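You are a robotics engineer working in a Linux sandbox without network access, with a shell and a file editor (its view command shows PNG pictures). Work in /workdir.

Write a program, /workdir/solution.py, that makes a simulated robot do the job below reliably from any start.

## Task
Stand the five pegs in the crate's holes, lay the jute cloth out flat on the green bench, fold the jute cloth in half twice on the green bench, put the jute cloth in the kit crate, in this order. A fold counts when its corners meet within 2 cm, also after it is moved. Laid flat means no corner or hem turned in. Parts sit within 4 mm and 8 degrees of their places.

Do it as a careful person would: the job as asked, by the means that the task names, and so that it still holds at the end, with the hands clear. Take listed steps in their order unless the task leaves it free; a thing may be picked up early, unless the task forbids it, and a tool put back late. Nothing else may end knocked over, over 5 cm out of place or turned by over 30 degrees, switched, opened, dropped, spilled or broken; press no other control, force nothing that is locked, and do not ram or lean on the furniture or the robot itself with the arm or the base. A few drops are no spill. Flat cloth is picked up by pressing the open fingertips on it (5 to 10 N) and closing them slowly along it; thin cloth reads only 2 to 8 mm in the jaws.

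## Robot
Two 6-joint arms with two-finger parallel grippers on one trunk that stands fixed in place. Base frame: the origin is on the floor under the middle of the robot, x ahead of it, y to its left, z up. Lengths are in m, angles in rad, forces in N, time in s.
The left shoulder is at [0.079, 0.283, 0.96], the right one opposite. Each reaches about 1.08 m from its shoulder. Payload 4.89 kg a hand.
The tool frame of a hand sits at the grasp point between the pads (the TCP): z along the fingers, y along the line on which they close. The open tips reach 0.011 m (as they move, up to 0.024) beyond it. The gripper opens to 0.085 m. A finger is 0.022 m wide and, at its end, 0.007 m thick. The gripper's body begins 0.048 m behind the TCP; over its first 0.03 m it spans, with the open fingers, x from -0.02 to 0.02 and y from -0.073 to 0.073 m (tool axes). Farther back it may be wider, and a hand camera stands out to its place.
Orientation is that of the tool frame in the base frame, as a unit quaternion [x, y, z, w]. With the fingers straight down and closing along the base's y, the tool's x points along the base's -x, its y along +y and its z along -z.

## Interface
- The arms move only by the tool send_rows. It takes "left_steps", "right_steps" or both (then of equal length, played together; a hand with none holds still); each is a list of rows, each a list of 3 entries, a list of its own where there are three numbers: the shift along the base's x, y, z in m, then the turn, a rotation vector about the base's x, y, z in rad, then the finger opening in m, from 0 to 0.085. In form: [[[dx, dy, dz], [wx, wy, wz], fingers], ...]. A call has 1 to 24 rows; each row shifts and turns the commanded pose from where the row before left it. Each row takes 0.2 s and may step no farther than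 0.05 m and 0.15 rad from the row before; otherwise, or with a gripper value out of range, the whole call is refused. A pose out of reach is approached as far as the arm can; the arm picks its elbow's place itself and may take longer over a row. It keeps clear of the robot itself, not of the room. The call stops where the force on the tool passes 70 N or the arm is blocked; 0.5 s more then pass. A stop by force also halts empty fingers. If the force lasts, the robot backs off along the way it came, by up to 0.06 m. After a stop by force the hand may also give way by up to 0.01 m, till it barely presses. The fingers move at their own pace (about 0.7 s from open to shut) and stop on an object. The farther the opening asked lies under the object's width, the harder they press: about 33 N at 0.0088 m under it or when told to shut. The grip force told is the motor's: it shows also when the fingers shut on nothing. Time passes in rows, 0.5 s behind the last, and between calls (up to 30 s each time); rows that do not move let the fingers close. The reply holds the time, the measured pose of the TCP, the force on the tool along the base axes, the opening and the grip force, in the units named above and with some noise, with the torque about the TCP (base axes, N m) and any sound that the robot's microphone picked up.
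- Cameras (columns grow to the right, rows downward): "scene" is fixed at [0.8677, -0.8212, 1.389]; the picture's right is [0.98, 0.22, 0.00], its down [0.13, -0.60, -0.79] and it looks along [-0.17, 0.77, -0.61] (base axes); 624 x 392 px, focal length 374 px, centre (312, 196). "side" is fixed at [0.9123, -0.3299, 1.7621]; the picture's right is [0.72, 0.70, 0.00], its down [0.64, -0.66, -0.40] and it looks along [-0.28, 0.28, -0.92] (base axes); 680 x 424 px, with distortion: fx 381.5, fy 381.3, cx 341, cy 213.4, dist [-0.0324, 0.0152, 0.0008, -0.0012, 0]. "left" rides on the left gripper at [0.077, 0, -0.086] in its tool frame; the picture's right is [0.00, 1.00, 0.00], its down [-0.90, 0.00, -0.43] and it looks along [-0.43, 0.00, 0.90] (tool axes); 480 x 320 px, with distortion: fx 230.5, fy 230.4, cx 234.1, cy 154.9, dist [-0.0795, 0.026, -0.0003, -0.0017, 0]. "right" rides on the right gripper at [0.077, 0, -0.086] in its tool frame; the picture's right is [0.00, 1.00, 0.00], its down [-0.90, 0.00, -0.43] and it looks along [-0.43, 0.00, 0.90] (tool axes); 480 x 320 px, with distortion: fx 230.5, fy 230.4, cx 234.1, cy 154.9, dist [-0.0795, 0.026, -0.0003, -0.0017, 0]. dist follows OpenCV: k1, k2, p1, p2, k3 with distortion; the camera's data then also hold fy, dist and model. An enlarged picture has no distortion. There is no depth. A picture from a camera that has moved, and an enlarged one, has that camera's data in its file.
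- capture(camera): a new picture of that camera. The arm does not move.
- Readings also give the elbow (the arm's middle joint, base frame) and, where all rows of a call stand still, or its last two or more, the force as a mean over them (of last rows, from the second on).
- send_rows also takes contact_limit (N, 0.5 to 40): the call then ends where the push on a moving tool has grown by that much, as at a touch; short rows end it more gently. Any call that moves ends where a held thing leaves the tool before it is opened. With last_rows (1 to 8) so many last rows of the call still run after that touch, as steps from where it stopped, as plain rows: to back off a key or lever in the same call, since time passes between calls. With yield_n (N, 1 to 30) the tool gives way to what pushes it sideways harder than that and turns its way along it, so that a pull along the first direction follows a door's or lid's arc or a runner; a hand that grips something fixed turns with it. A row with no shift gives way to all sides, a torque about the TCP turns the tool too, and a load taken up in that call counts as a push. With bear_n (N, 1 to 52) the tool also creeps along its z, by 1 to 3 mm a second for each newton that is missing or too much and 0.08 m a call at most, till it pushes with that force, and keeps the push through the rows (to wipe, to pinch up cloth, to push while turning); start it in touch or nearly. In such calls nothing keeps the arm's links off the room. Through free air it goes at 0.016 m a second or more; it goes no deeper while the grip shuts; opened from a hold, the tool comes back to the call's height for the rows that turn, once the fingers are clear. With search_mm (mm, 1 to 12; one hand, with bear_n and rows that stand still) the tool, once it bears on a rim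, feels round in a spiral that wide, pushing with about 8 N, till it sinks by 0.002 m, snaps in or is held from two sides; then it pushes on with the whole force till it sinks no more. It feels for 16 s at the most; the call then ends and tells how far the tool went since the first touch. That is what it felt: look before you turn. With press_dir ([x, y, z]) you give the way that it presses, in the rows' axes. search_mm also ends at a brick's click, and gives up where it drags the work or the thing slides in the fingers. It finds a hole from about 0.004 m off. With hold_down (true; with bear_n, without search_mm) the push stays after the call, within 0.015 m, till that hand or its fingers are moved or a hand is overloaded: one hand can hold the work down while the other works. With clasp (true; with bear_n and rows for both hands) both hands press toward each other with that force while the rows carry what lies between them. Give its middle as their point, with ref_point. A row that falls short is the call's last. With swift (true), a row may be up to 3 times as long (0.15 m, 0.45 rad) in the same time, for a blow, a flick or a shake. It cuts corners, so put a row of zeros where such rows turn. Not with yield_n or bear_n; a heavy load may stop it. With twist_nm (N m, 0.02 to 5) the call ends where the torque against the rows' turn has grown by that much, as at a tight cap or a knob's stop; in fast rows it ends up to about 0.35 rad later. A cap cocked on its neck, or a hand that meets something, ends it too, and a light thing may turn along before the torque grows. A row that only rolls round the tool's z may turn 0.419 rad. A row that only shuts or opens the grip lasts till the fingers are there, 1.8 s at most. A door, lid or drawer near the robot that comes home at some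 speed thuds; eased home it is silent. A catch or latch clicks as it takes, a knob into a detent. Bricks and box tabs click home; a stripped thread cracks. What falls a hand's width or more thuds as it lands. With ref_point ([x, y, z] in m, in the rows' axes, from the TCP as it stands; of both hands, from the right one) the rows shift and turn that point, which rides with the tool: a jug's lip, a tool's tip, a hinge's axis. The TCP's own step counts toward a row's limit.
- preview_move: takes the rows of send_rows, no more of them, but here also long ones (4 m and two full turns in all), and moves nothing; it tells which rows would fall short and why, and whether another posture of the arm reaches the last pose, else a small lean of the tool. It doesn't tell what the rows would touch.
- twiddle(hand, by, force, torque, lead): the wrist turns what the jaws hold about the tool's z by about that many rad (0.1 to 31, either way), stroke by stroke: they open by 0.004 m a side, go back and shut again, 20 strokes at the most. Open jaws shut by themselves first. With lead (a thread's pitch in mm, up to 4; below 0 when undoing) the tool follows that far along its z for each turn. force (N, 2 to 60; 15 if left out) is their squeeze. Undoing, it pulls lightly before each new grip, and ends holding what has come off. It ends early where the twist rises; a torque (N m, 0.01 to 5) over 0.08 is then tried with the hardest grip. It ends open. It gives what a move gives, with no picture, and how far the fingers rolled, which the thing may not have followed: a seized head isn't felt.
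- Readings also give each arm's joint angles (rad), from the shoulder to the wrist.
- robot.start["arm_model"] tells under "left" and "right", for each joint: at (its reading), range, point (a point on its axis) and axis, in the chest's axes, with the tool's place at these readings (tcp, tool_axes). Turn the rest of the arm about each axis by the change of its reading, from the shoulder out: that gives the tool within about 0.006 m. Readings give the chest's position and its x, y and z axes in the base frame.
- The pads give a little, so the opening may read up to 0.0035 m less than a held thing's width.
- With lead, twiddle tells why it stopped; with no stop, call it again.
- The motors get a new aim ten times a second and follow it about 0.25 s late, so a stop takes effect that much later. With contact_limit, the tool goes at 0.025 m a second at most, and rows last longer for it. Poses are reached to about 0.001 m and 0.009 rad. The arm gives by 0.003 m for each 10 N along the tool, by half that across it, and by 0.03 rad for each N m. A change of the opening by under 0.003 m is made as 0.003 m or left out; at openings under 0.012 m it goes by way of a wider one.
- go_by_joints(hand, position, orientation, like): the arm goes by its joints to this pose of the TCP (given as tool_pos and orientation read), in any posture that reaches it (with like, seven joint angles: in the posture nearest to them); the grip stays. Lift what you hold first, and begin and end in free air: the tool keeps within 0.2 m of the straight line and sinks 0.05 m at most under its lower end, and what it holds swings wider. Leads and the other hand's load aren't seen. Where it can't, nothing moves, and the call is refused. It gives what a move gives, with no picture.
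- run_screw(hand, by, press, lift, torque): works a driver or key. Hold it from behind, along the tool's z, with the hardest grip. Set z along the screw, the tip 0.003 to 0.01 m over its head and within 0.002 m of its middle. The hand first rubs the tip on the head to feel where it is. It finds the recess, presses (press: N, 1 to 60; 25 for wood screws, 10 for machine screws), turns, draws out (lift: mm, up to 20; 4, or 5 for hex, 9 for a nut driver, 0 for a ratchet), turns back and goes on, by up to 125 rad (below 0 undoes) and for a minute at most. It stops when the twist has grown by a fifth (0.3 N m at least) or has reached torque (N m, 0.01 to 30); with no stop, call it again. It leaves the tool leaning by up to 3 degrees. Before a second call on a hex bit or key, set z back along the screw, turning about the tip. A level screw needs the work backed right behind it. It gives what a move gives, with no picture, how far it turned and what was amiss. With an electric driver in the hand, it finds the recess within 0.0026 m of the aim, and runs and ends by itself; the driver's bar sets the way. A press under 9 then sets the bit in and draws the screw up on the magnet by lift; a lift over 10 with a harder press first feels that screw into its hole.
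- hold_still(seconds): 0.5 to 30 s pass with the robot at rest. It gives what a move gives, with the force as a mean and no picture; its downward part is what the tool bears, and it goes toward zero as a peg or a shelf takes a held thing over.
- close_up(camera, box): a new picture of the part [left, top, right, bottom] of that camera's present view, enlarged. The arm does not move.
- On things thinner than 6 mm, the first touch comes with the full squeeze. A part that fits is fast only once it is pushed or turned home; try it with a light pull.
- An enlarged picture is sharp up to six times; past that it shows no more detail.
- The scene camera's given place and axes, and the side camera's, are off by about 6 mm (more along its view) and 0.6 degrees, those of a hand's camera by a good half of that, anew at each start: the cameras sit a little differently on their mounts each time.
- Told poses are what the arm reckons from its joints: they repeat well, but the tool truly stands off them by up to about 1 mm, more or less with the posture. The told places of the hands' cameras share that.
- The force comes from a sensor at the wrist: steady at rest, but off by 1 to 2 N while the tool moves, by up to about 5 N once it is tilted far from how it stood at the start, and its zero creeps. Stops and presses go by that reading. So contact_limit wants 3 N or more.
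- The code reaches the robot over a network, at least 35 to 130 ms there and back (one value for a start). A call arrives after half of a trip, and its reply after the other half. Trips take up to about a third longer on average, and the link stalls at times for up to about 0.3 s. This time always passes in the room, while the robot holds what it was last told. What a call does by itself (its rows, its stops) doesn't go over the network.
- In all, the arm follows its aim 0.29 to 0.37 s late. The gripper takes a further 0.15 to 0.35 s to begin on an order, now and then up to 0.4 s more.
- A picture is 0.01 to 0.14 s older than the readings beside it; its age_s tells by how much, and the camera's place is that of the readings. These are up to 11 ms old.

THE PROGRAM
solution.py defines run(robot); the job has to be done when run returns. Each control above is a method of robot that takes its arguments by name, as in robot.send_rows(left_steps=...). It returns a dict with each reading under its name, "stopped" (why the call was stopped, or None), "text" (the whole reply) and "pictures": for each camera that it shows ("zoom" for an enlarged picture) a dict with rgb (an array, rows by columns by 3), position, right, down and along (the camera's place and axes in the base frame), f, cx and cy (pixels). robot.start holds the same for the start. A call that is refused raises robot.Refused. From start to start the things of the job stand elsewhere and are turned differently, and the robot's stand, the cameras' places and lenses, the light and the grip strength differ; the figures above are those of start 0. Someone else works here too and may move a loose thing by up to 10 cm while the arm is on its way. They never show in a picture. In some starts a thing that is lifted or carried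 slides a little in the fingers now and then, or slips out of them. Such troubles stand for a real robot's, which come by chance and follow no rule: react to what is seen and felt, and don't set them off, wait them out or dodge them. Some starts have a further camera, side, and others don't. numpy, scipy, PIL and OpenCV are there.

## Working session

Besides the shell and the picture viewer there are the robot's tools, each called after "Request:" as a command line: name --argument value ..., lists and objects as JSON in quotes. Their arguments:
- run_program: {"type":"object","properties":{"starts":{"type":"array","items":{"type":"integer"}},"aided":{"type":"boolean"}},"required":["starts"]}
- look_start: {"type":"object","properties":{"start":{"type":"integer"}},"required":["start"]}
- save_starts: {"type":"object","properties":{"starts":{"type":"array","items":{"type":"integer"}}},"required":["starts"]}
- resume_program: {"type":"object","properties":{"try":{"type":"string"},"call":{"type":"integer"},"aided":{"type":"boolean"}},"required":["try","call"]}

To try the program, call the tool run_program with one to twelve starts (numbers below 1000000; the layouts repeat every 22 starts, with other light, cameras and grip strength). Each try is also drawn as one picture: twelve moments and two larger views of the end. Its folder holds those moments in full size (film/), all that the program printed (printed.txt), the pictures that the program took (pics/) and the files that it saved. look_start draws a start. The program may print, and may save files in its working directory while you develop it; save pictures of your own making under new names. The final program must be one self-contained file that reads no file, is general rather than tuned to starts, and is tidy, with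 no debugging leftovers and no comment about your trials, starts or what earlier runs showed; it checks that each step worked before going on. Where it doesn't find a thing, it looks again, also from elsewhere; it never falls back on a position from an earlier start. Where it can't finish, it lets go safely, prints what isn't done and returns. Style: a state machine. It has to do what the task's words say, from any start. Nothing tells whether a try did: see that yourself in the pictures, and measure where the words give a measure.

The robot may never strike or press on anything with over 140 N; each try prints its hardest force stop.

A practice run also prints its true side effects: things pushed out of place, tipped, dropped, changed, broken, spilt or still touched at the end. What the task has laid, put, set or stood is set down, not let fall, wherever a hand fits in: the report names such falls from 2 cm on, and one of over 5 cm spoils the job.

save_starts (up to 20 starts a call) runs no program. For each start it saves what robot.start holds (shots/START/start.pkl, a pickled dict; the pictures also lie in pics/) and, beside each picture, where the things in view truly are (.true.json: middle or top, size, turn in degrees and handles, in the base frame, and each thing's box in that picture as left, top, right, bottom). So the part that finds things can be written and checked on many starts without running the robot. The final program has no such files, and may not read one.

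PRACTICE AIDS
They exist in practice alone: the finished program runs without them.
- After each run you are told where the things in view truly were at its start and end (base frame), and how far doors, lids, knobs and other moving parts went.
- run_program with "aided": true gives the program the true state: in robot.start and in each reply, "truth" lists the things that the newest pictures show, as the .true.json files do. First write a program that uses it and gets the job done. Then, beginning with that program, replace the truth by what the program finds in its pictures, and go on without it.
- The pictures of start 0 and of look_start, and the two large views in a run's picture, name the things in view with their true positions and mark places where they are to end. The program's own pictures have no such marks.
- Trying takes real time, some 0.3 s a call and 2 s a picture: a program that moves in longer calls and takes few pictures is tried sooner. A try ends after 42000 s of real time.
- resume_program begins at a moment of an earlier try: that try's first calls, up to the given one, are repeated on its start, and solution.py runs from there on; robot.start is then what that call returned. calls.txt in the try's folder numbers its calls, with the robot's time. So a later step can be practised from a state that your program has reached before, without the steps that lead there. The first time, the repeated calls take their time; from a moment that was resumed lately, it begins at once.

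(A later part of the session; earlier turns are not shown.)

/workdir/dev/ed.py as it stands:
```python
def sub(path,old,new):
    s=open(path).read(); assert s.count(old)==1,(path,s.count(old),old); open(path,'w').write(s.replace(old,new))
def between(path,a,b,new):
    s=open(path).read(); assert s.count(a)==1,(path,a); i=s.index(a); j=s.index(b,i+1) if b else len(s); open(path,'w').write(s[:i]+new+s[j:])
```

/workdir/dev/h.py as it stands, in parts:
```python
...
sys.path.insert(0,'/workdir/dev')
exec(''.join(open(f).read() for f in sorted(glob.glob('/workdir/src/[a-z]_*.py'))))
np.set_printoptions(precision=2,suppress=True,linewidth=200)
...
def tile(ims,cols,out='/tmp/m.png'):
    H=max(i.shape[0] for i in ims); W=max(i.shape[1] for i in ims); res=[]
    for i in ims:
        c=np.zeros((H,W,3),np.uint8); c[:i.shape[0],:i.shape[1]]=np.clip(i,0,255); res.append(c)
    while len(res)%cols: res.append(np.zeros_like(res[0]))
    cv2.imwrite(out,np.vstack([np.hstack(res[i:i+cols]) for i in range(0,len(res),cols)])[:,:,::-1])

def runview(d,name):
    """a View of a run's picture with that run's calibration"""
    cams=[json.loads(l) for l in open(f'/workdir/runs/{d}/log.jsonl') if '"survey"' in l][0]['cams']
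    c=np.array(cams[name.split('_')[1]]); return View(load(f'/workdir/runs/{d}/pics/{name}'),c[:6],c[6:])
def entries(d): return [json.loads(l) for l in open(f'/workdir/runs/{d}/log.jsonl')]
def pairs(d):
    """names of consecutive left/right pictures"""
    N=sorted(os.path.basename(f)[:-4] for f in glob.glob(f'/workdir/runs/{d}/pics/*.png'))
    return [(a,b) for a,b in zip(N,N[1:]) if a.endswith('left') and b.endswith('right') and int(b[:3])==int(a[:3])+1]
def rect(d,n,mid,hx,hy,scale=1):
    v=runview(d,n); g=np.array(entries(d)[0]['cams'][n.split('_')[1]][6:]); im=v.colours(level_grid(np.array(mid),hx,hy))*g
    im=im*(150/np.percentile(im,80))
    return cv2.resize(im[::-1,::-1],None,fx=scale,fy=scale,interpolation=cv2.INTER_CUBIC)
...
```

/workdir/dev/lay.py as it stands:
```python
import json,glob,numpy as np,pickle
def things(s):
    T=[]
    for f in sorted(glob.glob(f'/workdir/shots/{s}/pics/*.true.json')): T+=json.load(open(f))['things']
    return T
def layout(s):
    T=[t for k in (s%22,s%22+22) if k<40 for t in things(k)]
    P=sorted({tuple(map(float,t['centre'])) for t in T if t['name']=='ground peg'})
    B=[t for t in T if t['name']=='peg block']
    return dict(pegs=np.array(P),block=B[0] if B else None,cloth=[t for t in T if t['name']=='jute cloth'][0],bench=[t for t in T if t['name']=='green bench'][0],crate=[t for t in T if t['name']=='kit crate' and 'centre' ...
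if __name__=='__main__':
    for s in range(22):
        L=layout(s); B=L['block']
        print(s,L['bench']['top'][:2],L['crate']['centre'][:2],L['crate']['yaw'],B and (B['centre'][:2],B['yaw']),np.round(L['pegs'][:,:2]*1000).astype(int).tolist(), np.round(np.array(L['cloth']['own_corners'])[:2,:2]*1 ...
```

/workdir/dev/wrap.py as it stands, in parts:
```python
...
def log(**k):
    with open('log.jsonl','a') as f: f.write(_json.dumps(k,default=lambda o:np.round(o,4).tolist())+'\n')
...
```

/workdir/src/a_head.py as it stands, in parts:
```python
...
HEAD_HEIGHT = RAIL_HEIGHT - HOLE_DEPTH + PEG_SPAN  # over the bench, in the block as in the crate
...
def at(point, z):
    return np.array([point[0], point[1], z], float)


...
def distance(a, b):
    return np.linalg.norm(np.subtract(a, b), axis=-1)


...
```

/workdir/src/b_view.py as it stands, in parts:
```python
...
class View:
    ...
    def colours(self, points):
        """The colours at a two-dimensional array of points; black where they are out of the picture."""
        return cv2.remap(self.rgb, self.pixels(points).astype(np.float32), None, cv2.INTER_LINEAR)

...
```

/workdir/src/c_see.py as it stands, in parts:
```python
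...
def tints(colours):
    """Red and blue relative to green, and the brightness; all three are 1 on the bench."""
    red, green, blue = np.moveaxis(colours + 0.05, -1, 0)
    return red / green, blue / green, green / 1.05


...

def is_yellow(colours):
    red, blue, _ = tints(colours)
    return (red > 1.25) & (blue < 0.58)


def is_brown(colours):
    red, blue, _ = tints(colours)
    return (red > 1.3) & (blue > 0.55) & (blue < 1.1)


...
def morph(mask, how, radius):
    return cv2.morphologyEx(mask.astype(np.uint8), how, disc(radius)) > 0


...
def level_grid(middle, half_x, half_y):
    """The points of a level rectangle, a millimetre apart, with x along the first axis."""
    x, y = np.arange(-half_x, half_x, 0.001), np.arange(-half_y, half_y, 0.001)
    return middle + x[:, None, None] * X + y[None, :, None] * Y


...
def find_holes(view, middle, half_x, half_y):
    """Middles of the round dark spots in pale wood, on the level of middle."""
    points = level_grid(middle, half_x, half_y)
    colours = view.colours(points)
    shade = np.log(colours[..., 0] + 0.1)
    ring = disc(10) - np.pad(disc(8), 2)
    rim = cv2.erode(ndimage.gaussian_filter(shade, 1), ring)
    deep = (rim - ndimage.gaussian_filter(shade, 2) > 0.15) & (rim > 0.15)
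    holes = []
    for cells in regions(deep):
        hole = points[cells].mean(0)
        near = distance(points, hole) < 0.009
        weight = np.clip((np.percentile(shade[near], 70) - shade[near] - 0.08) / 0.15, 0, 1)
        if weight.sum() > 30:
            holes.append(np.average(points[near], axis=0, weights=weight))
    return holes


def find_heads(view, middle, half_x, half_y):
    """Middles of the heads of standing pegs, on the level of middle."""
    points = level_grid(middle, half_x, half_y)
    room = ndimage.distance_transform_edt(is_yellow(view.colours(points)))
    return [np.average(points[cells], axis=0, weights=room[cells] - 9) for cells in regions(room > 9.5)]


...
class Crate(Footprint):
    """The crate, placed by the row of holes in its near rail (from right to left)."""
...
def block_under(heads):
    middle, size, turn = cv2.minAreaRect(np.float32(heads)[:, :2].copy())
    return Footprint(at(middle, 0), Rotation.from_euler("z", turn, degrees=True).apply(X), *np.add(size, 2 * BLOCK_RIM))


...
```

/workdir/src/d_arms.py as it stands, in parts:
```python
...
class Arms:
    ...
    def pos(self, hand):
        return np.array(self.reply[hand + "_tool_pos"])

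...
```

```bash
cd /workdir && cat > dev/cs.py <<'E'
"""corner spread per stage"""
import sys,json,glob,os,numpy as np
from itertools import combinations
for d in sorted(sum([glob.glob(f'/workdir/runs/{a}*') for a in sys.argv[1:]],[])):
    out=[]
    for l in open(d+'/log.jsonl'):
        e=json.loads(l); t=e.get('tag')
        if t in('fold_once','fold_twice','smooth_corner','draw_onto_bench','take_overhang','check_crate','see_cloth') and e.get('C'):
            C=np.array(e['C'])*1000; o=e['open']
            if t=='see_cloth' and o<0.35: out.append('%d'%max(np.linalg.norm(a-b) for a,b in combinations(C,2)))
            elif t=='see_cloth' and 0.4<o<0.54 and np.linalg.norm(C[0]-C[3])<60: out.append('%d/%d'%(np.linalg.norm(C[0]-C[3]),np.linalg.norm(C[1]-C[2])))
            elif t=='check_crate': out.append('END %d'%max(np.linalg.norm(a-b) for a,b in combinations(C,2)))
            elif t in('fold_once','fold_twice','smooth_corner','draw_onto_bench'): out.append(t[:6]+t[-1])
    print(os.path.basename(d),' '.join(out))
E
python3 dev/cs.py 027; for s in 58 61; do python3 dev/lg.py 027_start$s see_cloth take_overhang stow odd pinch_crease| tail -24 | cut -c1-200; done
```

```text
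027_start58 fold_oe 4/5 9/8 fold_te 20 smoothr 20 draw_oh 10 17 END 23
027_start59 fold_oe 3/4 7/4 fold_te 11 smoothr 13 draw_oh 10 12 END 11
027_start60 fold_oe 6/2 8/2 fold_te 9 smoothr 9 draw_oh 7 10 END 8
027_start61 fold_oe 3/2 6/2 fold_te 18 smoothr 17 draw_oh 13 19 END 22
027_start62 fold_oe 4/1 10/2 fold_te 11 smoothr 11 draw_oh 7 11 END 9
027_start63 fold_oe 4/6 8/6 fold_te 10 smoothr 9 draw_oh 8 10 END 11
027_start64 fold_oe 2/6 3/5 fold_te 9 smoothr 9 draw_oh 7 10 END 7
027_start65 fold_oe 4/5 11/5 fold_te 10 smoothr 10 draw_oh 7 9 END 11
027_start67 draw_oh draw_oh fold_oe 5/3 9/3 fold_te 19 smoothr 18 draw_oh 13 18 END 16
027_start72 fold_oe 4/3 8/5 fold_te 10 smoothr 11 draw_oh 8 11 END 7
027_start74 fold_oe 2/4 4/4 fold_te 10 smoothr 10 draw_oh 7 10 END 9
027_start75 fold_oe 4/6 7/5 fold_te 16 smoothr 16 draw_oh 13 16 END 11
 287.4 n178 see_cloth gaps [85.1 85.1] crate [ 817. -371.] -90.0 near [ 568.3  169.1  566.3 -184.9] far [ 997.3  169.   999.3 -183. ] lane -0.01 area 120777
            C [[1002, 171, 741], [1001, -185, 741], [564, -184, 734], [567, 167, 735]] open 1.0
 295.3 n180 take_overhang gaps [1.5 1.5] crate [ 817. -371.] -90.0
            C [[998, 171, 741], [996, -186, 741], [559, -179, 752], [562, 164, 752]] open 1.0
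 313.6 n190 see_cloth gaps [85.1 84.7] crate [ 817. -371.] -90.0 near [ 606.5  175.5  605.9 -185.8] far [ 822.3  166.   827.3 -190. ] lane -0.01 area 75355
            C [[609, 172, 741], [610, -183, 741], [609, -180, 746], [611, 173, 745]] open 0.52
 325.5 n196 see_cloth gaps [85.1 85.1] crate [ 817. -371.] -90.0 near [ 567.4  169.3  564.  -186.8] far [ 778.3  161.   782.3 -195. ] lane -0.01 area 72602
            C [[567, 168, 732], [567, -188, 733], [564, -185, 740], [567, 168, 741]] open 0.5
 335.1 n199 take_overhang gaps [39.6  2.2]
            C [[561, 166, 752], [568, -188, 733], [564, -186, 740], [562, 166, 753]] open 0.51
 340.4 n201 pinch_crease gaps [7.8 2.2]
            C [[561, 166, 752], [569, -188, 734], [565, -186, 741], [562, 166, 753]] open 0.49
 357.6 n207 see_cloth gaps [85.1 85.1] crate [ 817. -371.] -90.0 near [ 559.5  -24.7  558.  -194.7] far [ 783.3  -44.   770.3 -218. ] lane -0.01 area 37551
            C [[559, -193, 744], [562, -190, 726], [557, -187, 732], [557, -181, 744]] open 0.26
 368.3 n212 see_cloth gaps [85.1 85.1] crate [ 817. -371.] -90.0 near [ 561.6  -24.3  556.6 -194.4] far [ 785.3  -48.   768.3 -220. ] lane -0.01 area 37727
            C [[557, -192, 741], [561, -189, 725], [556, -187, 732], [555, -181, 743]] open 0.26
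 377.4 n217 see_cloth gaps [85.1 85.1] crate [ 817. -371.] -90.0 near [ 609.4  -23.8  602.  -192.9] far [ 834.3  -46.   817.3 -219. ] lane -0.01 area 38314
            C [[605, -192, 745], [604, -190, 741], [603, -187, 746], [603, -182, 748]] open 0.26
 386.0 n222 see_cloth gaps [85.1 85.1] crate [ 817. -371.] -90.0 near [ 566.8  -23.9  559.6 -194.9] far [ 791.3  -47.   777.3 -206. ] lane -0.01 area 37849
            C [[558, -191, 744], [562, -189, 733], [558, -186, 741], [560, -176, 745]] open 0.26
 397.7 n227 take_overhang gaps [85.1  4.4] crate [ 817. -371.] -90.0
            C [[553, -189, 757], [560, -188, 751], [558, -184, 753], [558, -173, 755]] open 0.26
 411.6 n231 stow gaps [85.1 35.2] crate [ 817. -371.] -90.0
            C [[739, -462, 747], [720, -458, 746], [721, -455, 749], [725, -444, 750]] open 0.25
 286.6 n178 see_cloth gaps [84.7 85.1] crate [ 819. -321.] -90.0 near [ 569.3  202.7  572.6 -151.3] far [1005.6  211.9 1010.6 -145.1] lane 0.028 area 124813
            C [[1001, 210, 742], [1005, -146, 741], [568, -152, 734], [567, 199, 730]] open 0.99
 294.4 n180 take_overhang gaps [1.8 2.4] crate [ 819. -321.] -90.0
            C [[1001, 210, 742], [1003, -147, 741], [566, -150, 749], [568, 197, 755]] open 1.0
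 312.7 n190 see_cloth gaps [84.7 84.7] crate [ 819. -321.] -90.0 near [ 611.8  209.3  612.  -148.9] far [ 827.6  204.9  835.6 -156.1] lane 0.028 area 76229
            C [[611, 208, 741], [612, -148, 741], [611, -148, 743], [613, 207, 743]] open 0.52
 324.4 n196 see_cloth gaps [85.1 85.1] crate [ 819. -321.] -90.0 near [ 569.7  207.1  569.4 -149.9] far [ 781.6  200.9  786.6 -158.1] lane 0.028 area 73443
            C [[568, 205, 731], [566, -150, 734], [565, -150, 736], [568, 204, 737]] open 0.5
 333.9 n199 take_overhang gaps [39.2  2.8]
            C [[566, 204, 751], [566, -150, 734], [565, -150, 736], [567, 203, 751]] open 0.5
 340.4 n201 pinch_crease gaps [10.1  2.8]
            C [[566, 205, 751], [571, -147, 738], [570, -147, 739], [567, 203, 751]] open 0.49
 357.4 n207 see_cloth gaps [85.1 85.1] crate [ 819. -321.] -90.0 near [ 562.1   13.3  567.  -155.9] far [ 788.6    5.9  782.6 -168.1] lane 0.028 area 37826
            C [[564, -156, 748], [562, -149, 732], [560, -149, 734], [566, -150, 750]] open 0.26
 368.2 n212 see_cloth gaps [85.1 85.1] crate [ 819. -321.] -90.0 near [ 563.2   12.5  565.9 -159.6] far [ 789.6    2.9  781.6 -174.1] lane 0.028 area 38071
            C [[563, -161, 744], [561, -148, 733], [560, -149, 735], [565, -155, 746]] open 0.26
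 377.1 n217 see_cloth gaps [85.1 85.1] crate [ 819. -321.] -90.0 near [ 599.1   15.5  599.8 -158.6] far [ 829.6    2.9  821.6 -172.1] lane 0.028 area 38882
            C [[600, -161, 743], [596, -148, 741], [595, -148, 743], [603, -155, 744]] open 0.26
 385.5 n222 see_cloth gaps [85.1 85.1] crate [ 819. -321.] -90.0 near [ 564.2   13.5  566.9 -163.5] far [ 792.6    2.9  784.6 -172.1] lane 0.028 area 38745
            C [[564, -164, 744], [562, -147, 734], [560, -148, 736], [567, -161, 741]] open 0.26
 396.8 n227 take_overhang gaps [85.1  4.6] crate [ 819. -321.] -90.0
            C [[564, -166, 753], [562, -147, 752], [560, -147, 753], [567, -164, 749]] open 0.26
 410.4 n231 stow gaps [85.1 35.3] crate [ 819. -321.] -90.0
            C [[733, -411, 750], [721, -394, 746], [722, -392, 748], [734, -411, 747]] open 0.26
```

```bash
cd /workdir && python3 dev/lg.py 027_start64 odd read_crate set_peg recover_peg find_fallen measure_fallen pick_fallen lay_peg choose_peg see_peg | cut -c1-190 | sed -n 24,90p
```

```text
 180.0 n128 set_peg gaps [44.8 29.5] crate [ 819. -370.] -90.0
 188.5 n136 read_crate gaps [44.8 84.8] holeerr [ 1.6 -1.   1.9 -1. ] free [2, 3, 4] crate [ 819. -370.] -90.0
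 197.1 n144 choose_peg gaps [84.8 84.8] crate [ 819. -370.] -90.0
 220.6 n158 see_peg gaps [44.8  8.8] peg [ 677.7 -280.7  904.5  677.4 -280.4  803.5] miderr [-0.4  0.4 -0.5] tilt 1.0 crate [ 819. -370.] -90.0
 220.6 n158 set_peg gaps [44.8  8.8] SETBACK the hole is no longer there crate [ 819. -370.] -90.0
 235.5 n171 read_crate gaps [84.8  8.8] holeerr [ 1.3 -0.5  1.6 -0.5] free [2, 3, 4] crate [ 819. -370.] -90.0
 235.5 n171 recover_peg gaps [84.8  8.8] crate [ 819. -370.] -90.0
 238.7 n173 see_peg gaps [84.8  8.8] peg [ 676.8 -281.5  905.9  677.5 -281.2  805. ] miderr [-5.9 -0.4 -2. ] tilt 26.0 crate [ 819. -370.] -90.0
 238.7 n173 set_peg gaps [84.8  8.8] SETBACK the hole is no longer there crate [ 819. -370.] -90.0
 253.1 n186 read_crate gaps [84.8  8.8] SETBACK the crate is not in sight crate [ 819. -370.] -90.0
 253.1 n186 recover_peg gaps [84.8  8.8] SETBACK the crate is not in sight crate [ 819. -370.] -90.0
 268.7 n195 lay_peg gaps [84.8 39.6] crate [ 819. -370.] -90.0
 268.7 n195 recover_peg gaps [84.8 39.6] crate [ 819. -370.] -90.0
 276.5 n203 read_crate gaps [84.8 85.1] SETBACK the crate is not in sight crate [ 819. -370.] -90.0
 276.5 n203 choose_peg gaps [84.8 85.1] SETBACK the crate is not in sight crate [ 819. -370.] -90.0
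 282.3 n208 recover_peg gaps [84.8 85.1] crate [ 819. -370.] -90.0
 288.1 n216 read_crate gaps [84.8 85.1] SETBACK the crate is not in sight crate [ 819. -370.] -90.0
 288.1 n216 choose_peg gaps [84.8 85.1] SETBACK the crate is not in sight crate [ 819. -370.] -90.0
 293.8 n221 recover_peg gaps [84.8 85.1] crate [ 819. -370.] -90.0
 299.6 n229 read_crate gaps [84.8 85.1] SETBACK the crate is not in sight crate [ 819. -370.] -90.0
 299.6 n229 choose_peg gaps [84.8 85.1] SETBACK the crate is not in sight crate [ 819. -370.] -90.0
 305.4 n234 recover_peg gaps [84.8 85.1] crate [ 819. -370.] -90.0
 311.4 n242 read_crate gaps [84.8 85.1] SETBACK the crate is not in sight crate [ 819. -370.] -90.0
 311.4 n242 choose_peg gaps [84.8 85.1] SETBACK the crate is not in sight crate [ 819. -370.] -90.0
 317.2 n247 recover_peg gaps [84.8 85.1] crate [ 819. -370.] -90.0
 323.0 n255 read_crate gaps [84.8 85.1] SETBACK the crate is not in sight crate [ 819. -370.] -90.0
 323.0 n255 choose_peg gaps [84.8 85.1] SETBACK the crate is not in sight crate [ 819. -370.] -90.0
 328.8 n260 recover_peg gaps [84.8 85.1] crate [ 819. -370.] -90.0
 332.9 n266 read_crate gaps [84.8 85.1] holeerr [-0.4 -0.9  0.  -0.9] free [4] crate [ 819. -370.] -90.0
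 342.2 n276 choose_peg gaps [84.8 85.1] crate [ 819. -370.] -90.0
 343.9 n278 find_fallen gaps [85.1 85.1] crate [ 819. -370.] -90.0
 347.2 n282 measure_fallen gaps [84.8 85.1] peg [735.6   7.9 753.8 736.9 106.4 743.9] miderr [0.2 0.7 0.1] tilt 85.0 crate [ 819. -370.] -90.0
 372.0 n291 lay_peg gaps [40.3 85.1] crate [ 819. -370.] -90.0
 372.0 n291 pick_fallen gaps [40.3 85.1] crate [ 819. -370.] -90.0
 376.1 n297 read_crate gaps [40.3 85.1] holeerr [-0.4 -0.9 -0.1 -0.9] free [4] crate [ 819. -370.] -90.0
 387.4 n307 choose_peg gaps [85.1 85.1] crate [ 819. -370.] -90.0
 389.1 n309 find_fallen gaps [85.1 85.1] crate [ 819. -370.] -90.0
 392.7 n313 measure_fallen gaps [85.1 85.1] peg [735.    1.9 752.7 738.4 100.5 744.1] miderr [ 0.6  0.7 -0.4] tilt 85.0 crate [ 819. -370.] -90.0
 405.2 n317 pick_fallen gaps [23.2 85.1] crate [ 819. -370.] -90.0
 421.1 n326 see_peg gaps [44.8  8.8] peg [ 676.1 -185.9  906.5  677.9 -185.5  805.6] miderr [-3.   0.3  2.6] tilt 5.0 crate [ 819. -370.] -90.0
 422.8 n328 see_peg gaps [44.8  8.8] peg [ 675.9 -260.8  891.8  676.  -260.3  790.9] miderr [-3.1 -0.6  2.9] tilt 3.0 crate [ 819. -370.] -90.0
 426.0 n331 see_peg gaps [44.8  8.8] peg [ 675.8 -261.6  880.   682.7 -261.7  778.9] miderr [ 0.1  0.4 -1. ] tilt 3.0 crate [ 819. -370.] -90.0
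 433.7 n335 set_peg gaps [44.8 29.5] crate [ 819. -370.] -90.0
 438.4 n341 read_crate gaps [44.8 85.1] holeerr [-0.4 -0.9 -0.1 -0.9] free [] crate [ 819. -370.] -90.0
 438.4 n341 choose_peg gaps [44.8 85.1] crate [ 819. -370.] -90.0
 591.1 n416 read_crate gaps [85.1 85.1] holeerr [-0.4 -0.9 -0.1 -0.9] free [] crate [ 819. -370.] -90.0
 618.1 n427 read_crate gaps [85.1 85.1] holeerr [-0.4 -0.9 -0.1 -0.9] free [] crate [ 819. -370.] -90.0
```

```bash
cd /workdir && ls runs/027_start64/pics/*.png | xargs -n1 basename | tr '\n' ' '; sed -n 150,160p runs/027_start64/calls.txt | cut -c1-150
```

```text
000_left.png 000_right.png 000_scene.png 000_side.png 002_left.png 003_right.png 005_left.png 006_right.png 008_left.png 010_right.png 012_right.png 014_right.png 015_right.png 018_right.png 020_right.png 022_left.png 024_left.png 031_left.png 032_right.png 040_right.png 042_right.png 045_right.png 053_right.png 056_left.png 058_left.png 065_left.png 066_right.png 074_right.png 076_right.png 080_right.png 087_right.png 090_left.png 092_left.png 098_left.png 099_right.png 107_right.png 109_right.png 112_right.png 120_right.png 122_right.png 124_right.png 126_left.png 129_left.png 135_left.png 136_right.png 143_right.png 145_right.png 148_right.png 155_right.png 158_right.png 160_right.png 162_right.png 164_left.png 166_left.png 169_left.png 171_left.png 173_left.png 179_left.png 180_right.png 187_right.png 194_right.png 196_right.png 199_right.png 201_right.png 203_right.png 211_right.png 213_right.png 215_right.png 217_right.png 229_right.png 231_right.png 233_right.png 235_right.png 243_right.png 245_right.png 247_right.png 249_right.png 257_right.png 259_right.png 261_right.png 263_right.png 270_right.png 272_right.png 275_right.png 277_right.png 284_right.png 286_right.png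 288_right.png 290_right.png 298_right.png 300_right.png 302_right.png 304_left.png 306_left.png 308_left.png 310_left.png 312_left.png 315_left.png 317_left.png 319_left.png 331_right.png 333_right.png 335_right.png 337_left.png 339_left.png 341_left.png 344_left.png 346_left.png 348_left.png 350_left.png 352_left.png 359_left.png 360_right.png 366_right.png 368_right.png 371_right.png 378_right.png 380_right.png 382_right.png 384_left.png 385_right.png 391_left.png 392_right.png 402_left.png 403_right.png 408_left.png 409_right.png 416_left.png 417_right.png 421_left.png 422_right.png 428_left.png 429_right.png 441_right.png 446_right.png 451_right.png 456_right.png 459_right.png 461_right.png 463_right.png 472_right.png 474_right.png 150 209.0 s send_rows
151 209.0 s capture
152 209.1 s capture
153 213.4 s send_rows
154 214.9 s send_rows
155 216.1 s send_rows
156 217.3 s send_rows
157 220.6 s send_rows
158 220.7 s capture
159 221.5 s send_rows
160 222.8 s send_rows
```

```bash
cd /workdir && cat > /tmp/a.py <<'E'
exec(open('/workdir/dev/h.py').read())
d='027_start64'
tile([cv2.imread(f'/workdir/runs/{d}/pics/{n}_right.png')[:,:,::-1] for n in (155,162,187,203,229,474)],3)
E
python3 /tmp/a.py
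```

```text
(no output)
```

View /tmp/m.png

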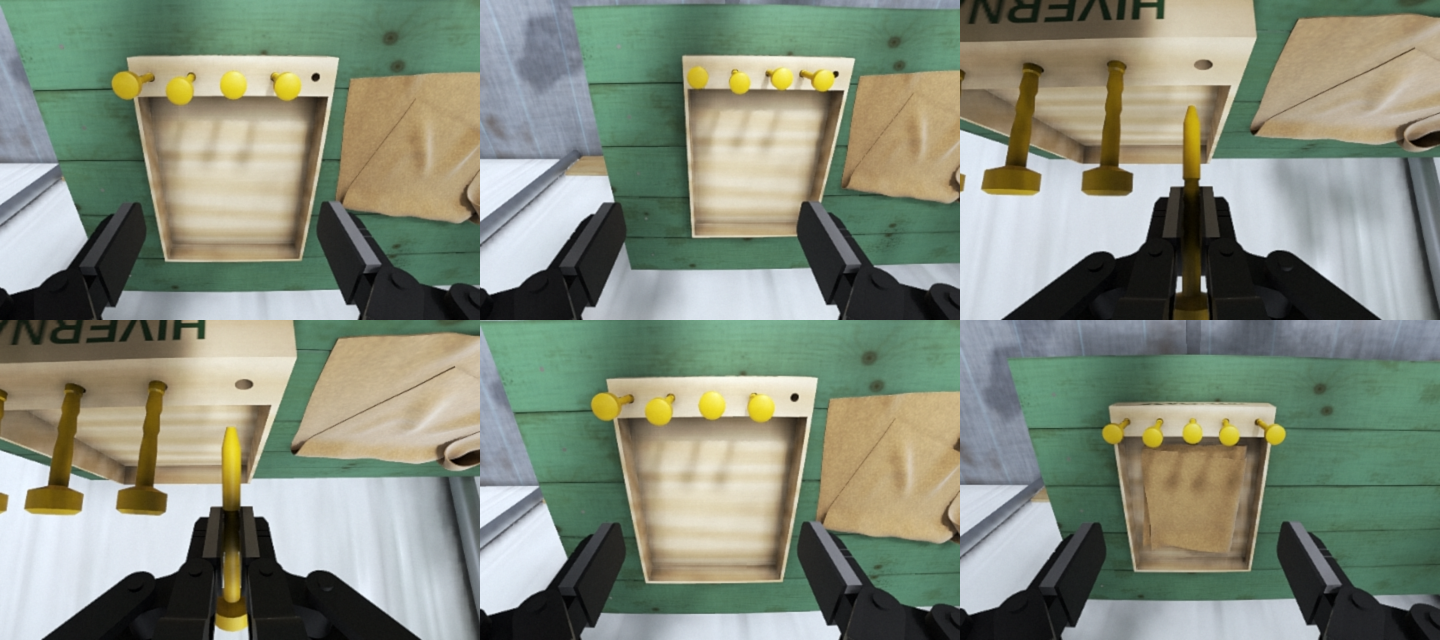

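```bash
cd /workdir && cat > /tmp/a.py <<'E'
exec(open('/workdir/dev/h.py').read())
for d in sorted(glob.glob('/workdir/runs/02[37]_*')):
    d=os.path.basename(d); E=entries(d)
    rc=[e for e in E if e.get('tag')=='read_crate' and 'holes' in e]
    cr=Crate(np.array(rc[-1]['holes']))
    out=[]
    for f in sorted(glob.glob(f'/workdir/runs/{d}/pics/*_right.png')):
        v=runview(d,os.path.basename(f)[:-4])
        if distance(v.pos[:2],cr.rail[:2]+(-0.037,0))<0.01 and v.pos[2]>1.0: out.append(v)
    e=[e for e in rc if not e['free']][0]; heads=[np.r_[p[:2],0.85] for p in e['pegs']]
    v=out[-1] if d!='027_start64' else out[-2]
    H=np.concatenate([v.colours(level_grid(h,0.005,0.005)).reshape(-1,3) for h in heads])
    W=v.colours(level_grid(cr.rail-0.014*X,0.004,0.11)).reshape(-1,3)
    v=out[1]; pts=level_grid(np.array([0.78,cr.left+0.17,0.745]),0.12,0.1); col=v.colours(pts); b=morph(is_brown(col),cv2.MORPH_ERODE,4); C=col[b]
    g=np.array(E[0]['cams']['right'][6:]) if 'cams' in E[0] else 0
    f=lambda c,k,p:np.percentile(tints(c)[k],p).round(2)
    print(d[4:],g.astype(int),'head b',f(H,1,(50,95)),'r',f(H,0,(50,)),'br',f(H,2,(50,)),'wood b',f(W,1,(5,50)),'cloth b',f(C,1,(0.2,5,50)),'r',f(C,0,(5,50)))
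E
python3 /tmp/a.py 2>&1 | sed 's/np.float32//g'
```

```text
start0 [ 74 101  69] head b [0.28 0.34] r [1.61] br [2.05] wood b [0.99 1.07] cloth b [0.84 0.86 0.9 ] r [1.7  1.75]
start43 [ 82 108  73] head b [0.33 0.48] r [1.56] br [1.69] wood b [1.05 1.11] cloth b [0.83 0.87 0.91] r [1.67 1.73]
start45 [67 90 60] head b [0.27 0.37] r [1.73] br [1.54] wood b [0.97 1.02] cloth b [0.84 0.86 0.9 ] r [1.7  1.74]
start52 [ 73 105  77] head b [0.26 0.33] r [1.65] br [1.66] wood b [0.98 1.03] cloth b [0.8  0.86 0.9 ] r [1.72 1.76]
start53 [ 87 117  79] head b [0.27 0.46] r [1.56] br [1.51] wood b [1.04 1.11] cloth b [0.72 0.87 0.91] r [1.61 1.67]
start54 [ 74 111  87] head b [0.31 0.45] r [1.66] br [1.55] wood b [0.99 1.08] cloth b [0.78 0.87 0.91] r [1.71 1.76]
start55 [ 95 128  86] head b [0.27 0.42] r [1.56] br [1.64] wood b [1.01 1.13] cloth b [0.82 0.86 0.9 ] r [1.6  1.66]
start56 [ 76 110  79] head b [0.32 0.48] r [1.62] br [1.67] wood b [0.99 1.09] cloth b [0.82 0.85 0.9 ] r [1.67 1.72]
start58 [ 70 109  79] head b [0.26 0.42] r [1.64] br [1.77] wood b [1.   1.14] cloth b [0.78 0.87 0.91] r [1.67 1.72]
start59 [68 99 72] head b [0.27 0.35] r [1.64] br [1.82] wood b [0.98 1.07] cloth b [0.84 0.88 0.92] r [1.7  1.76]
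start60 [ 75 102  66] head b [0.24 0.31] r [1.63] br [1.75] wood b [0.99 1.07] cloth b [0.78 0.86 0.91] r [1.7  1.76]
start61 [68 96 73] head b [0.32 0.47] r [1.6] br [1.91] wood b [1.03 1.1 ] cloth b [0.83 0.86 0.89] r [1.71 1.75]
start62 [58 81 59] head b [0.27 0.35] r [1.68] br [1.9] wood b [0.98 1.04] cloth b [0.83 0.86 0.9 ] r [1.7  1.75]
start63 [58 92 70] head b [0.28 0.35] r [1.71] br [1.93] wood b [0.98 1.06] cloth b [0.83 0.86 0.91] r [1.75 1.8 ]
start64 [ 82 120  95] head b [0.3  0.52] r [1.57] br [1.72] wood b [1.   1.13] cloth b [0.85 0.87 0.92] r [1.61 1.65]
start65 [ 73 107  79] head b [0.26 0.37] r [1.64] br [1.51] wood b [0.99 1.05] cloth b [0.85 0.88 0.92] r [1.71 1.75]
start67 [ 73 105  76] head b [0.32 0.47] r [1.67] br [1.59] wood b [1.   1.06] cloth b [0.83 0.86 0.91] r [1.67 1.73]
start72 [ 85 122  94] head b [0.31 0.44] r [1.61] br [1.6] wood b [1.  1.1] cloth b [0.84 0.87 0.91] r [1.64 1.69]
start74 [59 80 58] head b [0.36 0.45] r [1.69] br [1.59] wood b [0.97 1.01] cloth b [0.75 0.84 0.89] r [1.71 1.75]
start75 [ 91 120  80] head b [0.31 0.46] r [1.56] br [1.61] wood b [1.08 1.14] cloth b [0.78 0.88 0.92] r [1.62 1.66]
```

```bash
cd /workdir && cat > /tmp/a.py <<'E'
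exec(open('/workdir/dev/h.py').read())
d='027_start64'; E=entries(d); rc=[e for e in E if e.get('tag')=='read_crate' and 'holes' in e]
cr=Crate(np.array(rc[2]['holes'])); rail=cr.rail; top=E[0]['top']
ims=[]
for n in (120,155,162,229):
    v=runview(d,f'{n}_right')
    pts=level_grid(at(rail,top+HEAD_HEIGHT),0.04,0.14); col=v.colours(pts); r,b,g=tints(col)
    room=ndimage.distance_transform_edt(is_yellow(col))
    print(n,'heads',[(h[:2]*1000).round().tolist() for h in find_heads(v,at(rail,top+HEAD_HEIGHT),0.2,0.3)],'holes',[(h[:2]*1000).round().tolist() for h in find_holes(v,rail,0.2,0.3)],room.max())
    for im in (col*np.array([82,120,95]),np.dstack([b*200]*3),np.dstack([room*20]*3)): ims.append(cv2.resize(im,None,fx=1.7,fy=1.7,interpolation=cv2.INTER_NEAREST))
tile(ims,3)
E
python3 /tmp/a.py 2>&1 | sed 's/np.float32//g'
```

```text
120 heads [[676.0, -467.0], [680.0, -419.0]] holes [[675.0, -323.0], [675.0, -275.0], [848.0, -208.0]] 12.041594578792296
155 heads [[673.0, -467.0], [680.0, -419.0]] holes [[675.0, -275.0], [679.0, -325.0], [677.0, -466.0], [850.0, -209.0]] 12.0
162 heads [[674.0, -467.0], [682.0, -419.0]] holes [[675.0, -274.0], [679.0, -372.0], [800.0, -668.0], [678.0, -323.0]] 11.180339887498949
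229 heads [[674.0, -466.0], [681.0, -419.0]] holes [[675.0, -275.0], [676.0, -465.0]] 12.041594578792296
```

View /tmp/m.png

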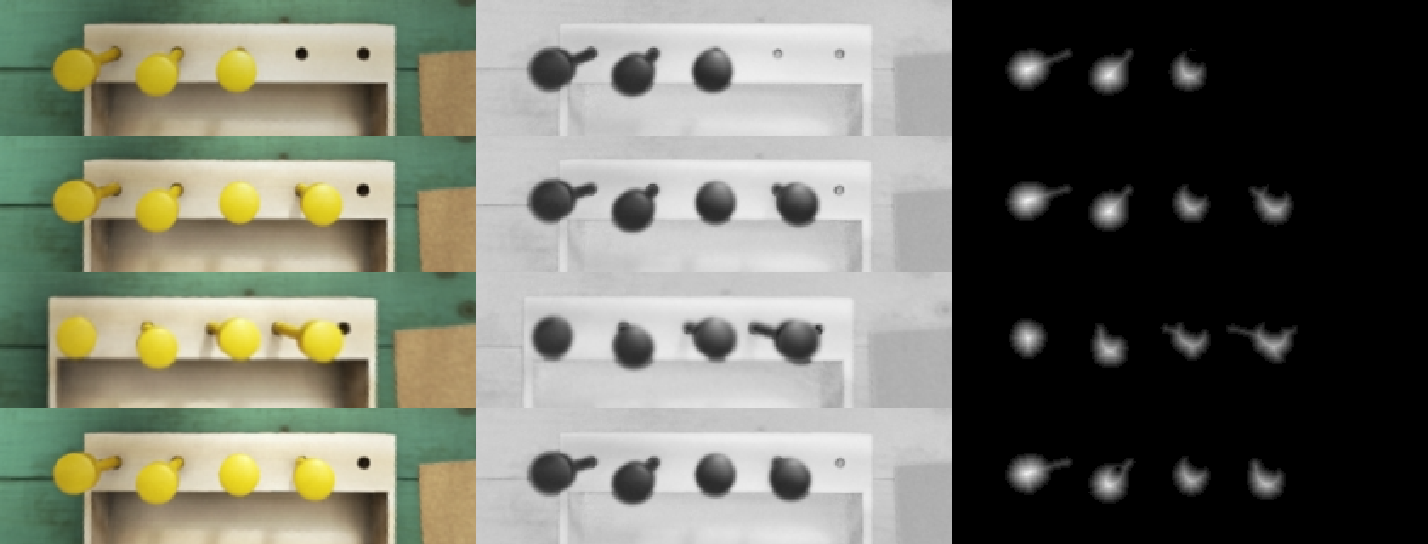

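```bash
cd /workdir && cat > dev/q.py <<'E'
"""the quarter at each look after fold 2"""
exec(open('/workdir/dev/h.py').read())
ims=[]
for d in sys.argv[1:]:
    E=entries(d); lane=[e['lane'] for e in E if 'lane' in e][0]; front=E[0]['front']
    cr=Crate(np.array([e for e in E if e.get('tag')=='read_crate' and 'holes' in e][-1]['holes']))
    last=max(int(b[:3]) for a,b in pairs(d))
    F=[os.path.basename(f)[:-4] for f in sorted(glob.glob(f'/workdir/runs/{d}/pics/*_right.png'))]
    F=[f for f in F if int(f[:3])>last]
    for f in F[:4]: ims.append(rect(d,f,(front+0.105,lane-0.1,0.748),0.16,0.125,1.15))
    ims.append(rect(d,F[-1],cr.floor+0.005*Z,0.16,0.125,1.15))
    print(d,[ (e['gaps']) for e in E if e.get('tag')=='pinch_crease'])
tile(ims,5)
E
python3 dev/q.py 027_start58 027_start61 027_start60; grep -c . runs/027_start60/log.jsonl; for d in runs/027*; do python3 dev/lg.py $(basename $d) pinch_crease | head -1; done
```

```text
027_start58 [[0.0078, 0.0022]]
027_start61 [[0.0101, 0.0028]]
027_start60 [[0.006, 0.0027]]
77
 340.4 n201 pinch_crease gaps [7.8 2.2]
 334.2 n201 pinch_crease gaps [10.2  3.2]
 336.3 n201 pinch_crease gaps [6.  2.7]
 340.4 n201 pinch_crease gaps [10.1  2.8]
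 337.2 n201 pinch_crease gaps [10.5  3.2]
 340.0 n201 pinch_crease gaps [11.1  2.7]
 542.6 n389 pinch_crease gaps [10.4  3.2]
 334.7 n201 pinch_crease gaps [10.9  2.7]
 361.3 n213 pinch_crease gaps [3.3 9.6]
 335.7 n201 pinch_crease gaps [10.4  3.2]
 332.8 n201 pinch_crease gaps [11.2  3.6]
 355.5 n201 pinch_crease gaps [9.9 3.7]
```

View /tmp/m.png

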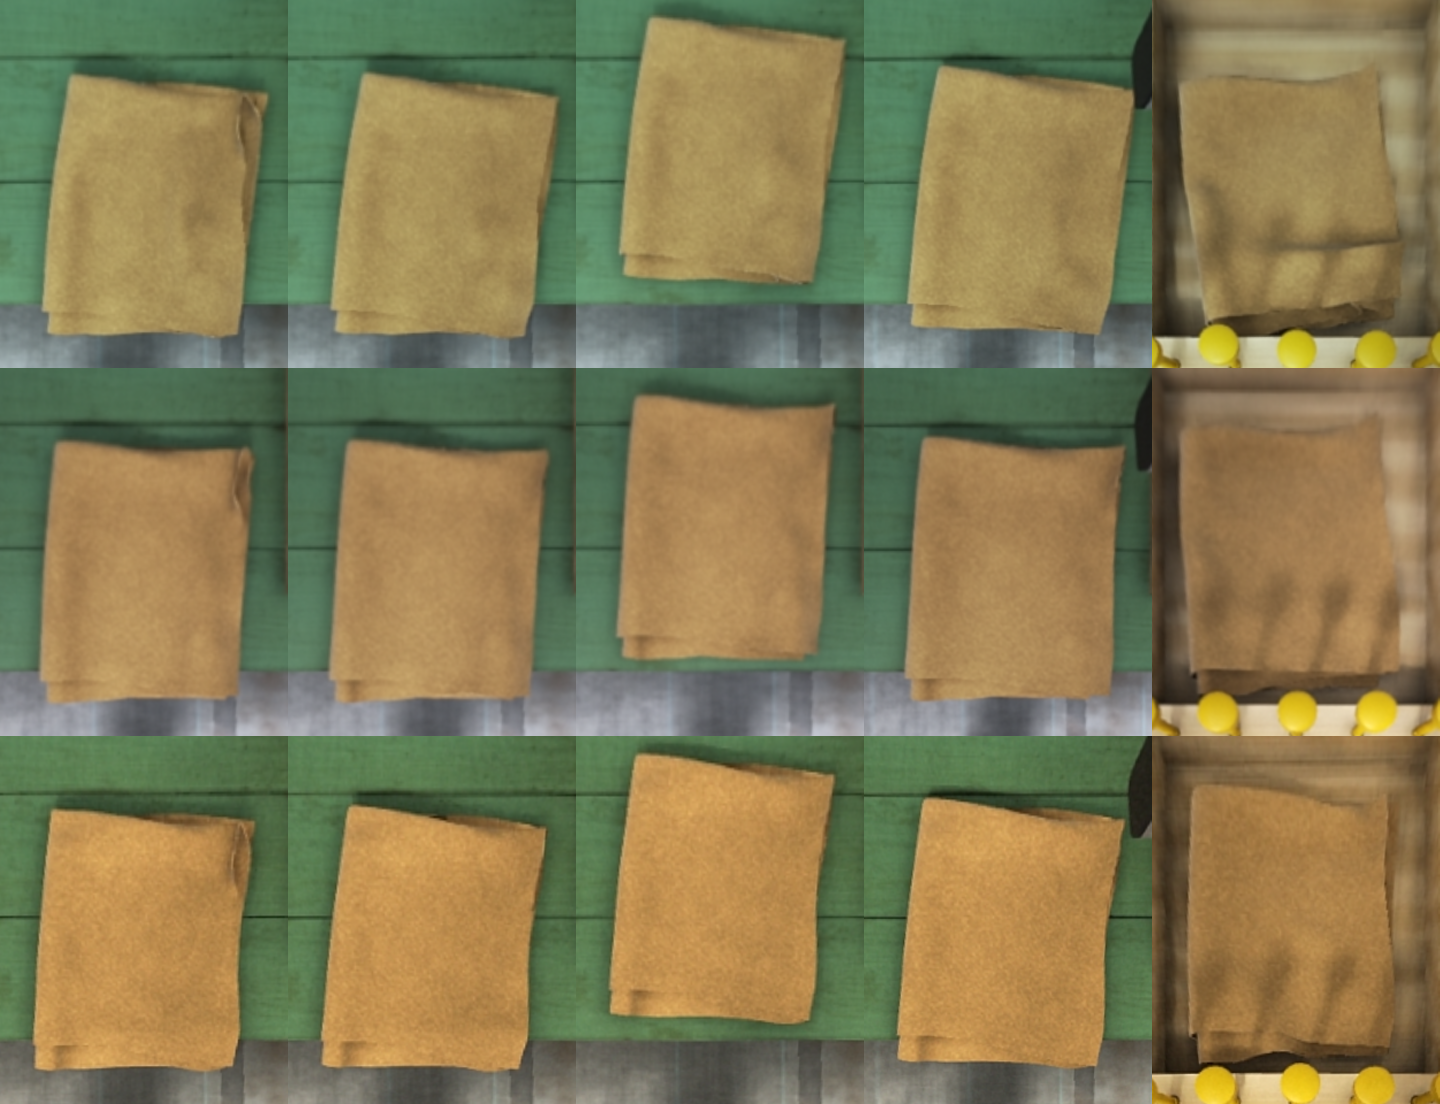

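```bash
cd /workdir && cat > /tmp/e.py <<'E'
exec(open('/workdir/dev/ed.py').read())
A,C,D,P,F,G=['/workdir/src/'+n+'.py' for n in 'a_head c_see d_arms e_pegs f_cloth g_run'.split()]
sub(C,'''def is_yellow(colours):
    red, blue, _ = tints(colours)
    return (red > 1.25) & (blue < 0.58)
''','''def is_yellow(colours, gloss=0.0):
    red, blue, _ = tints(colours)
    return (red > 1.25) & (blue < 0.58 + gloss)
''')
sub(C,"ndimage.distance_transform_edt(is_yellow(view.colours(points)))","ndimage.distance_transform_edt(ndimage.binary_fill_holes(is_yellow(view.colours(points), 0.14)))")
sub(C,"        if weight.sum() > 30:\n","        if weight.sum() > 30 and np.average(is_yellow(colours[near]), weights=weight) < 0.5:\n")
E
python3 /tmp/e.py; cat > dev/of.py <<'E'
"""offsets of the top two corners from the bottom two, per stage"""
import sys,json,glob,os,numpy as np
for d in sorted(sum([glob.glob(f'/workdir/runs/{a}*') for a in sys.argv[1:]],[])):
    out=[];
    for l in open(d+'/log.jsonl'):
        e=json.loads(l); t=e.get('tag')
        if t in('take_overhang','check_crate','see_cloth','mark') and e.get('C') and e['open']<0.35:
            C=np.array(e['C'])*1000; b=(C[1]+C[2])/2
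            out.append('%s[%+3d%+3d|%+3d%+3d]'%(t[0],*(C[0]-b)[:2],*(C[3]-b)[:2])+('g%.1f'%(e['gaps'][1]*1000) if t[0]=='t' else '')+('w%d'%(e['near']['left'][1]*1000-b[1]) if t[0]=='s' and len(out)==0 else ''))
    print(os.path.basename(d)[9:],' '.join(out))
E
python3 dev/of.py 027 023
```

```text
0 s[ -6 -1| -8 +4]w174 s[ -4 -1| -7 +3] s[ -4 -1| -7 +3] s[ -4 -1| -7 +3] s[ -4 -1| -7 +3] s[ -4 -1| -7 +3] s[ -4 -1| -7 +3]
43 s[ -5 -4| -1 -5]w169 s[ -5 -3| -1 -4] s[ -5 -3| -1 -4] s[ -5 -3| -1 -4] s[ -5 -3| -1 -4] s[ -5 -3| -1 -4] s[ -5 -3| -1 -4]
45 
52 s[ -5 -3| -3 +0]w171 s[ -3 -3| -3 -1] s[ -3 -3| -3 -1] s[ -3 -3| -3 -1] s[ -3 -3| -3 -1] s[ -3 -3| -3 -1] s[ -3 -3| -3 -1]
53 s[ +0 -4| +0 -3]w169 s[ +2 -5| +1 -3] s[ +0 -4| +0 -3] t[ +0 -4| -1 -5]g5.9 c[ +5 +0| +1 -4]
54 s[ -3 -5| -5 -1]w168 s[ +0 -5| -5 -2] s[ +0 -5| -5 -2] s[ +0 -5| -5 -2] s[ +0 -5| -5 -2] s[ +0 -5| -5 -2] s[ +0 -5| -5 -2]
55 s[ -9 -3| -9 +0]w164 s[ -5 -3| -9 -1] s[ -5 -3| -9 -1] s[ -5 -3| -9 -1] s[ -5 -3| -9 -1] s[ -5 -3| -9 -1] s[ -5 -3| -9 -1]
56 s[ -5 -1|-10 +2]w172 s[ -2 -1| -8 +2] s[ -2 -1| -8 +2] s[ -2 -1| -8 +2] s[ -2 -1| -8 +2] s[ -2 -1| -8 +2] s[ -2 -1| -8 +2]
58 s[ +0 -4| -2 +7]w163 s[ -1 -4| -3 +7] s[ +1 -3| +0 +6] s[ -2 -3| +0+11] t[ -6 -3| -1+13]g4.4 c[+18 -5| +4+12]
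59 s[ +4 -4| +5 +1]w172 s[ +6 -4| +6 +0] s[ +6 -4| +6 +0] s[ +6 -3| +6 +0] t[ +4 -3| +5 +0]g5.1 c[+10 -1|+10 +0]
60 s[ -2 -3| -3 +2]w170 s[ -4 -2| -3 +1] s[ -2 -2| -4 +0] s[ -3 -3| -4 +0] t[ -4 -3| -4 +0]g4.8 c[ +4 -2| +0 -1]
61 s[ +3 -7| +5 -1]w162 s[ +2-12| +4 -6] s[ +4-13| +7 -7] s[ +3-16| +6-13] t[ +3-19| +6-17]g4.6 c[+11-18|+12-18]
62 s[ +0 -1| +2 +1]w173 s[ -2 -3| +2 +0] s[ +0 -4| +3 +0] s[ +0 -3| +3 +0] t[ -1 -3| +2 +0]g5.6 c[ +7 -3| +8 -1]
63 s[ +0 -1| +0 +2]w171 s[ +0 -1| +0 +2] s[ +1 -1| +0 +2] s[ +0 -1| +0 +2] t[ -1 -1| +0 +1]g5.9 c[ +8 -2| +6 -2]
64 s[ -1 -2| -1 -1]w168 s[ -2 -2| -2 -1] s[ +0 -2| +0 -2] s[ -1 -3| -1 -2] t[ +0 -2| +0 -2]g5.9 c[ +4 +0| +2 -3]
65 s[ +2 -1| +4 +0]w173 s[ +0 -2| +3 -1] s[ +2 -1| +3 -1] s[ +2 -1| +3 -1] t[ +2 -1| +3 +0]g5.4 c[ +9 +0| +8 -1]
67 s[ -5 -8| -2 +4]w159 s[ -6 -9| -2 +2] s[ +0-11| +3 +2] s[ -3-13| +0 +0] t[ -3-16| +1 -5]g4.3 c[ +8-12| +7 -8]
72 s[ -2 -3| -1 +1]w169 s[ -4 -4| -1 +0] s[ -1 -4| +0 -1] s[ -2 -4| -1 +0] t[ -2 -4| -1 -1]g5.5 c[ +3 -1| +2 -1]
74 s[ -1 +0| -1 +1]w172 s[ -2 +0| -1 +0] s[ +0 -1| +0 +0] s[ -1 -1| -1 +0] t[ +0 -1| +0 +0]g6.0 c[ +5 +2| +3 +0]
75 s[ +4 -3| +4 -4]w170 s[ +3 -3| +3 -3] s[ +6 -3| +5 -3] s[ +4 -3| +4 -4] t[ +5 -2| +5 -4]g5.9 c[ +9 +1| +9 -4]
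```

```bash
cd /workdir && for d in runs/027*; do echo -n "$(basename $d | cut -c10-) "; python3 dev/lg.py $(basename $d) judge_cloth | sed 's/.*sizes//' | tail -n +2 | tr -d '\n' | sed 's/ \+/ /g; s/draw_onto_bench/D/g; s/-> //g'; echo; done; python3 dev/lg.py 027_start61 odd | tail; sed -n 196,206p runs/027_start61/calls.txt
```

```text
58  [434.4 435.1 358.2 351. 4.5] fold_once [216. 221.5 361.3 356. 4.5] fold_twice [225. 213.3 170.2 172.8 6. ] D [226. 216.9 169.3 173.8 5.1] stow
59  [428.5 438.5 357.2 360. 6.9] fold_once [215.8 221.8 355.2 362. 3.7] fold_twice [226.4 221.4 176.1 180.2 8.2] D [229. 223.7 175.3 179.3 7.1] stow
60  [440.3 435.2 356.2 359. 3.7] fold_once [223.3 220.1 357.1 362. 6.6] fold_twice [226.6 214.9 177.1 174.7 7.9] D [226.4 220.2 175.3 175.6 5.1] stow
61  [435.5 445.6 356. 354.1 6.6] fold_once [215.8 223.7 358.2 361.1 5.2] fold_twice [226.6 216.1 172.1 177.2 5.7] D [230.8 222.1 174.1 175.2 6.7] stow
62  [435.6 438.4 355.2 355. 4.3] fold_once [216. 220.3 356. 359. 4.3] fold_twice [225.4 212.5 177. 173.6 6.1] D [228.1 217.7 176.2 173.6 5.7] stow
63  [438.1 436.3 356.3 356. 5.3] fold_once [216.7 221.7 357.2 363. 5. ] fold_twice [231.9 216.2 176.1 174.8 6.7] D [233.3 221. 175.3 175.8 6.4] stow
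64  [440.3 435.9 355.4 357. 4.5] fold_once [218. 220.7 357. 361. 4.3] fold_twice [228.1 211.9 176.1 177.1 5.9] D [229.2 219. 175.5 177.1 6.4] stow
65  [436.5 438.8 356. 357. 4.3] fold_once [215.1 223.5 357.1 362. 3.6] fold_twice [229.2 216.9 177.4 180.2 6.7] D [230.7 224.1 176. 181.2 7.6] stow
67  [429.1 426.9 361. 352. 8.9] D [435.2 438.3 356. 350. 4. ] D [436.7 439.2 356.4 352. 4.5] fold_once [217.4 219.9 363.3 358. 7.5] fold_twice [224.3 212.1 169. 176.4 5. ] D [228.3 217.1 173. 177.4 5.1] stow
72  [439.5 435.9 354.9 358. 5. ] fold_once [218.1 219.5 357.1 360. 5.1] fold_twice [229.7 211.2 174.3 172.5 6.3] D [232.2 217.9 176.5 171.7 5. ] stow
74  [436.4 434.9 358.2 350. 4.4] fold_once [219.4 220.7 361.1 357. 5.1] fold_twice [232.2 211.9 174. 174.3 5. ] D [234. 218.2 175.3 174.4 5. ] stow
75  [439. 438.5 356.4 358.1 5. ] fold_once [218.9 223.5 357.2 363. 5.1] fold_twice [235. 217.8 175.2 175.1 8.1] D [236.5 224.8 172.6 175.1 8.5] stow
196 324.6 s capture
197 326.3 s send_rows
198 332.0 s send_rows
199 333.9 s send_rows
200 335.9 s send_rows
201 340.4 s send_rows
202 345.9 s send_rows
203 347.1 s send_rows
204 351.1 s send_rows
205 353.4 s send_rows
206 357.4 s send_rows
```

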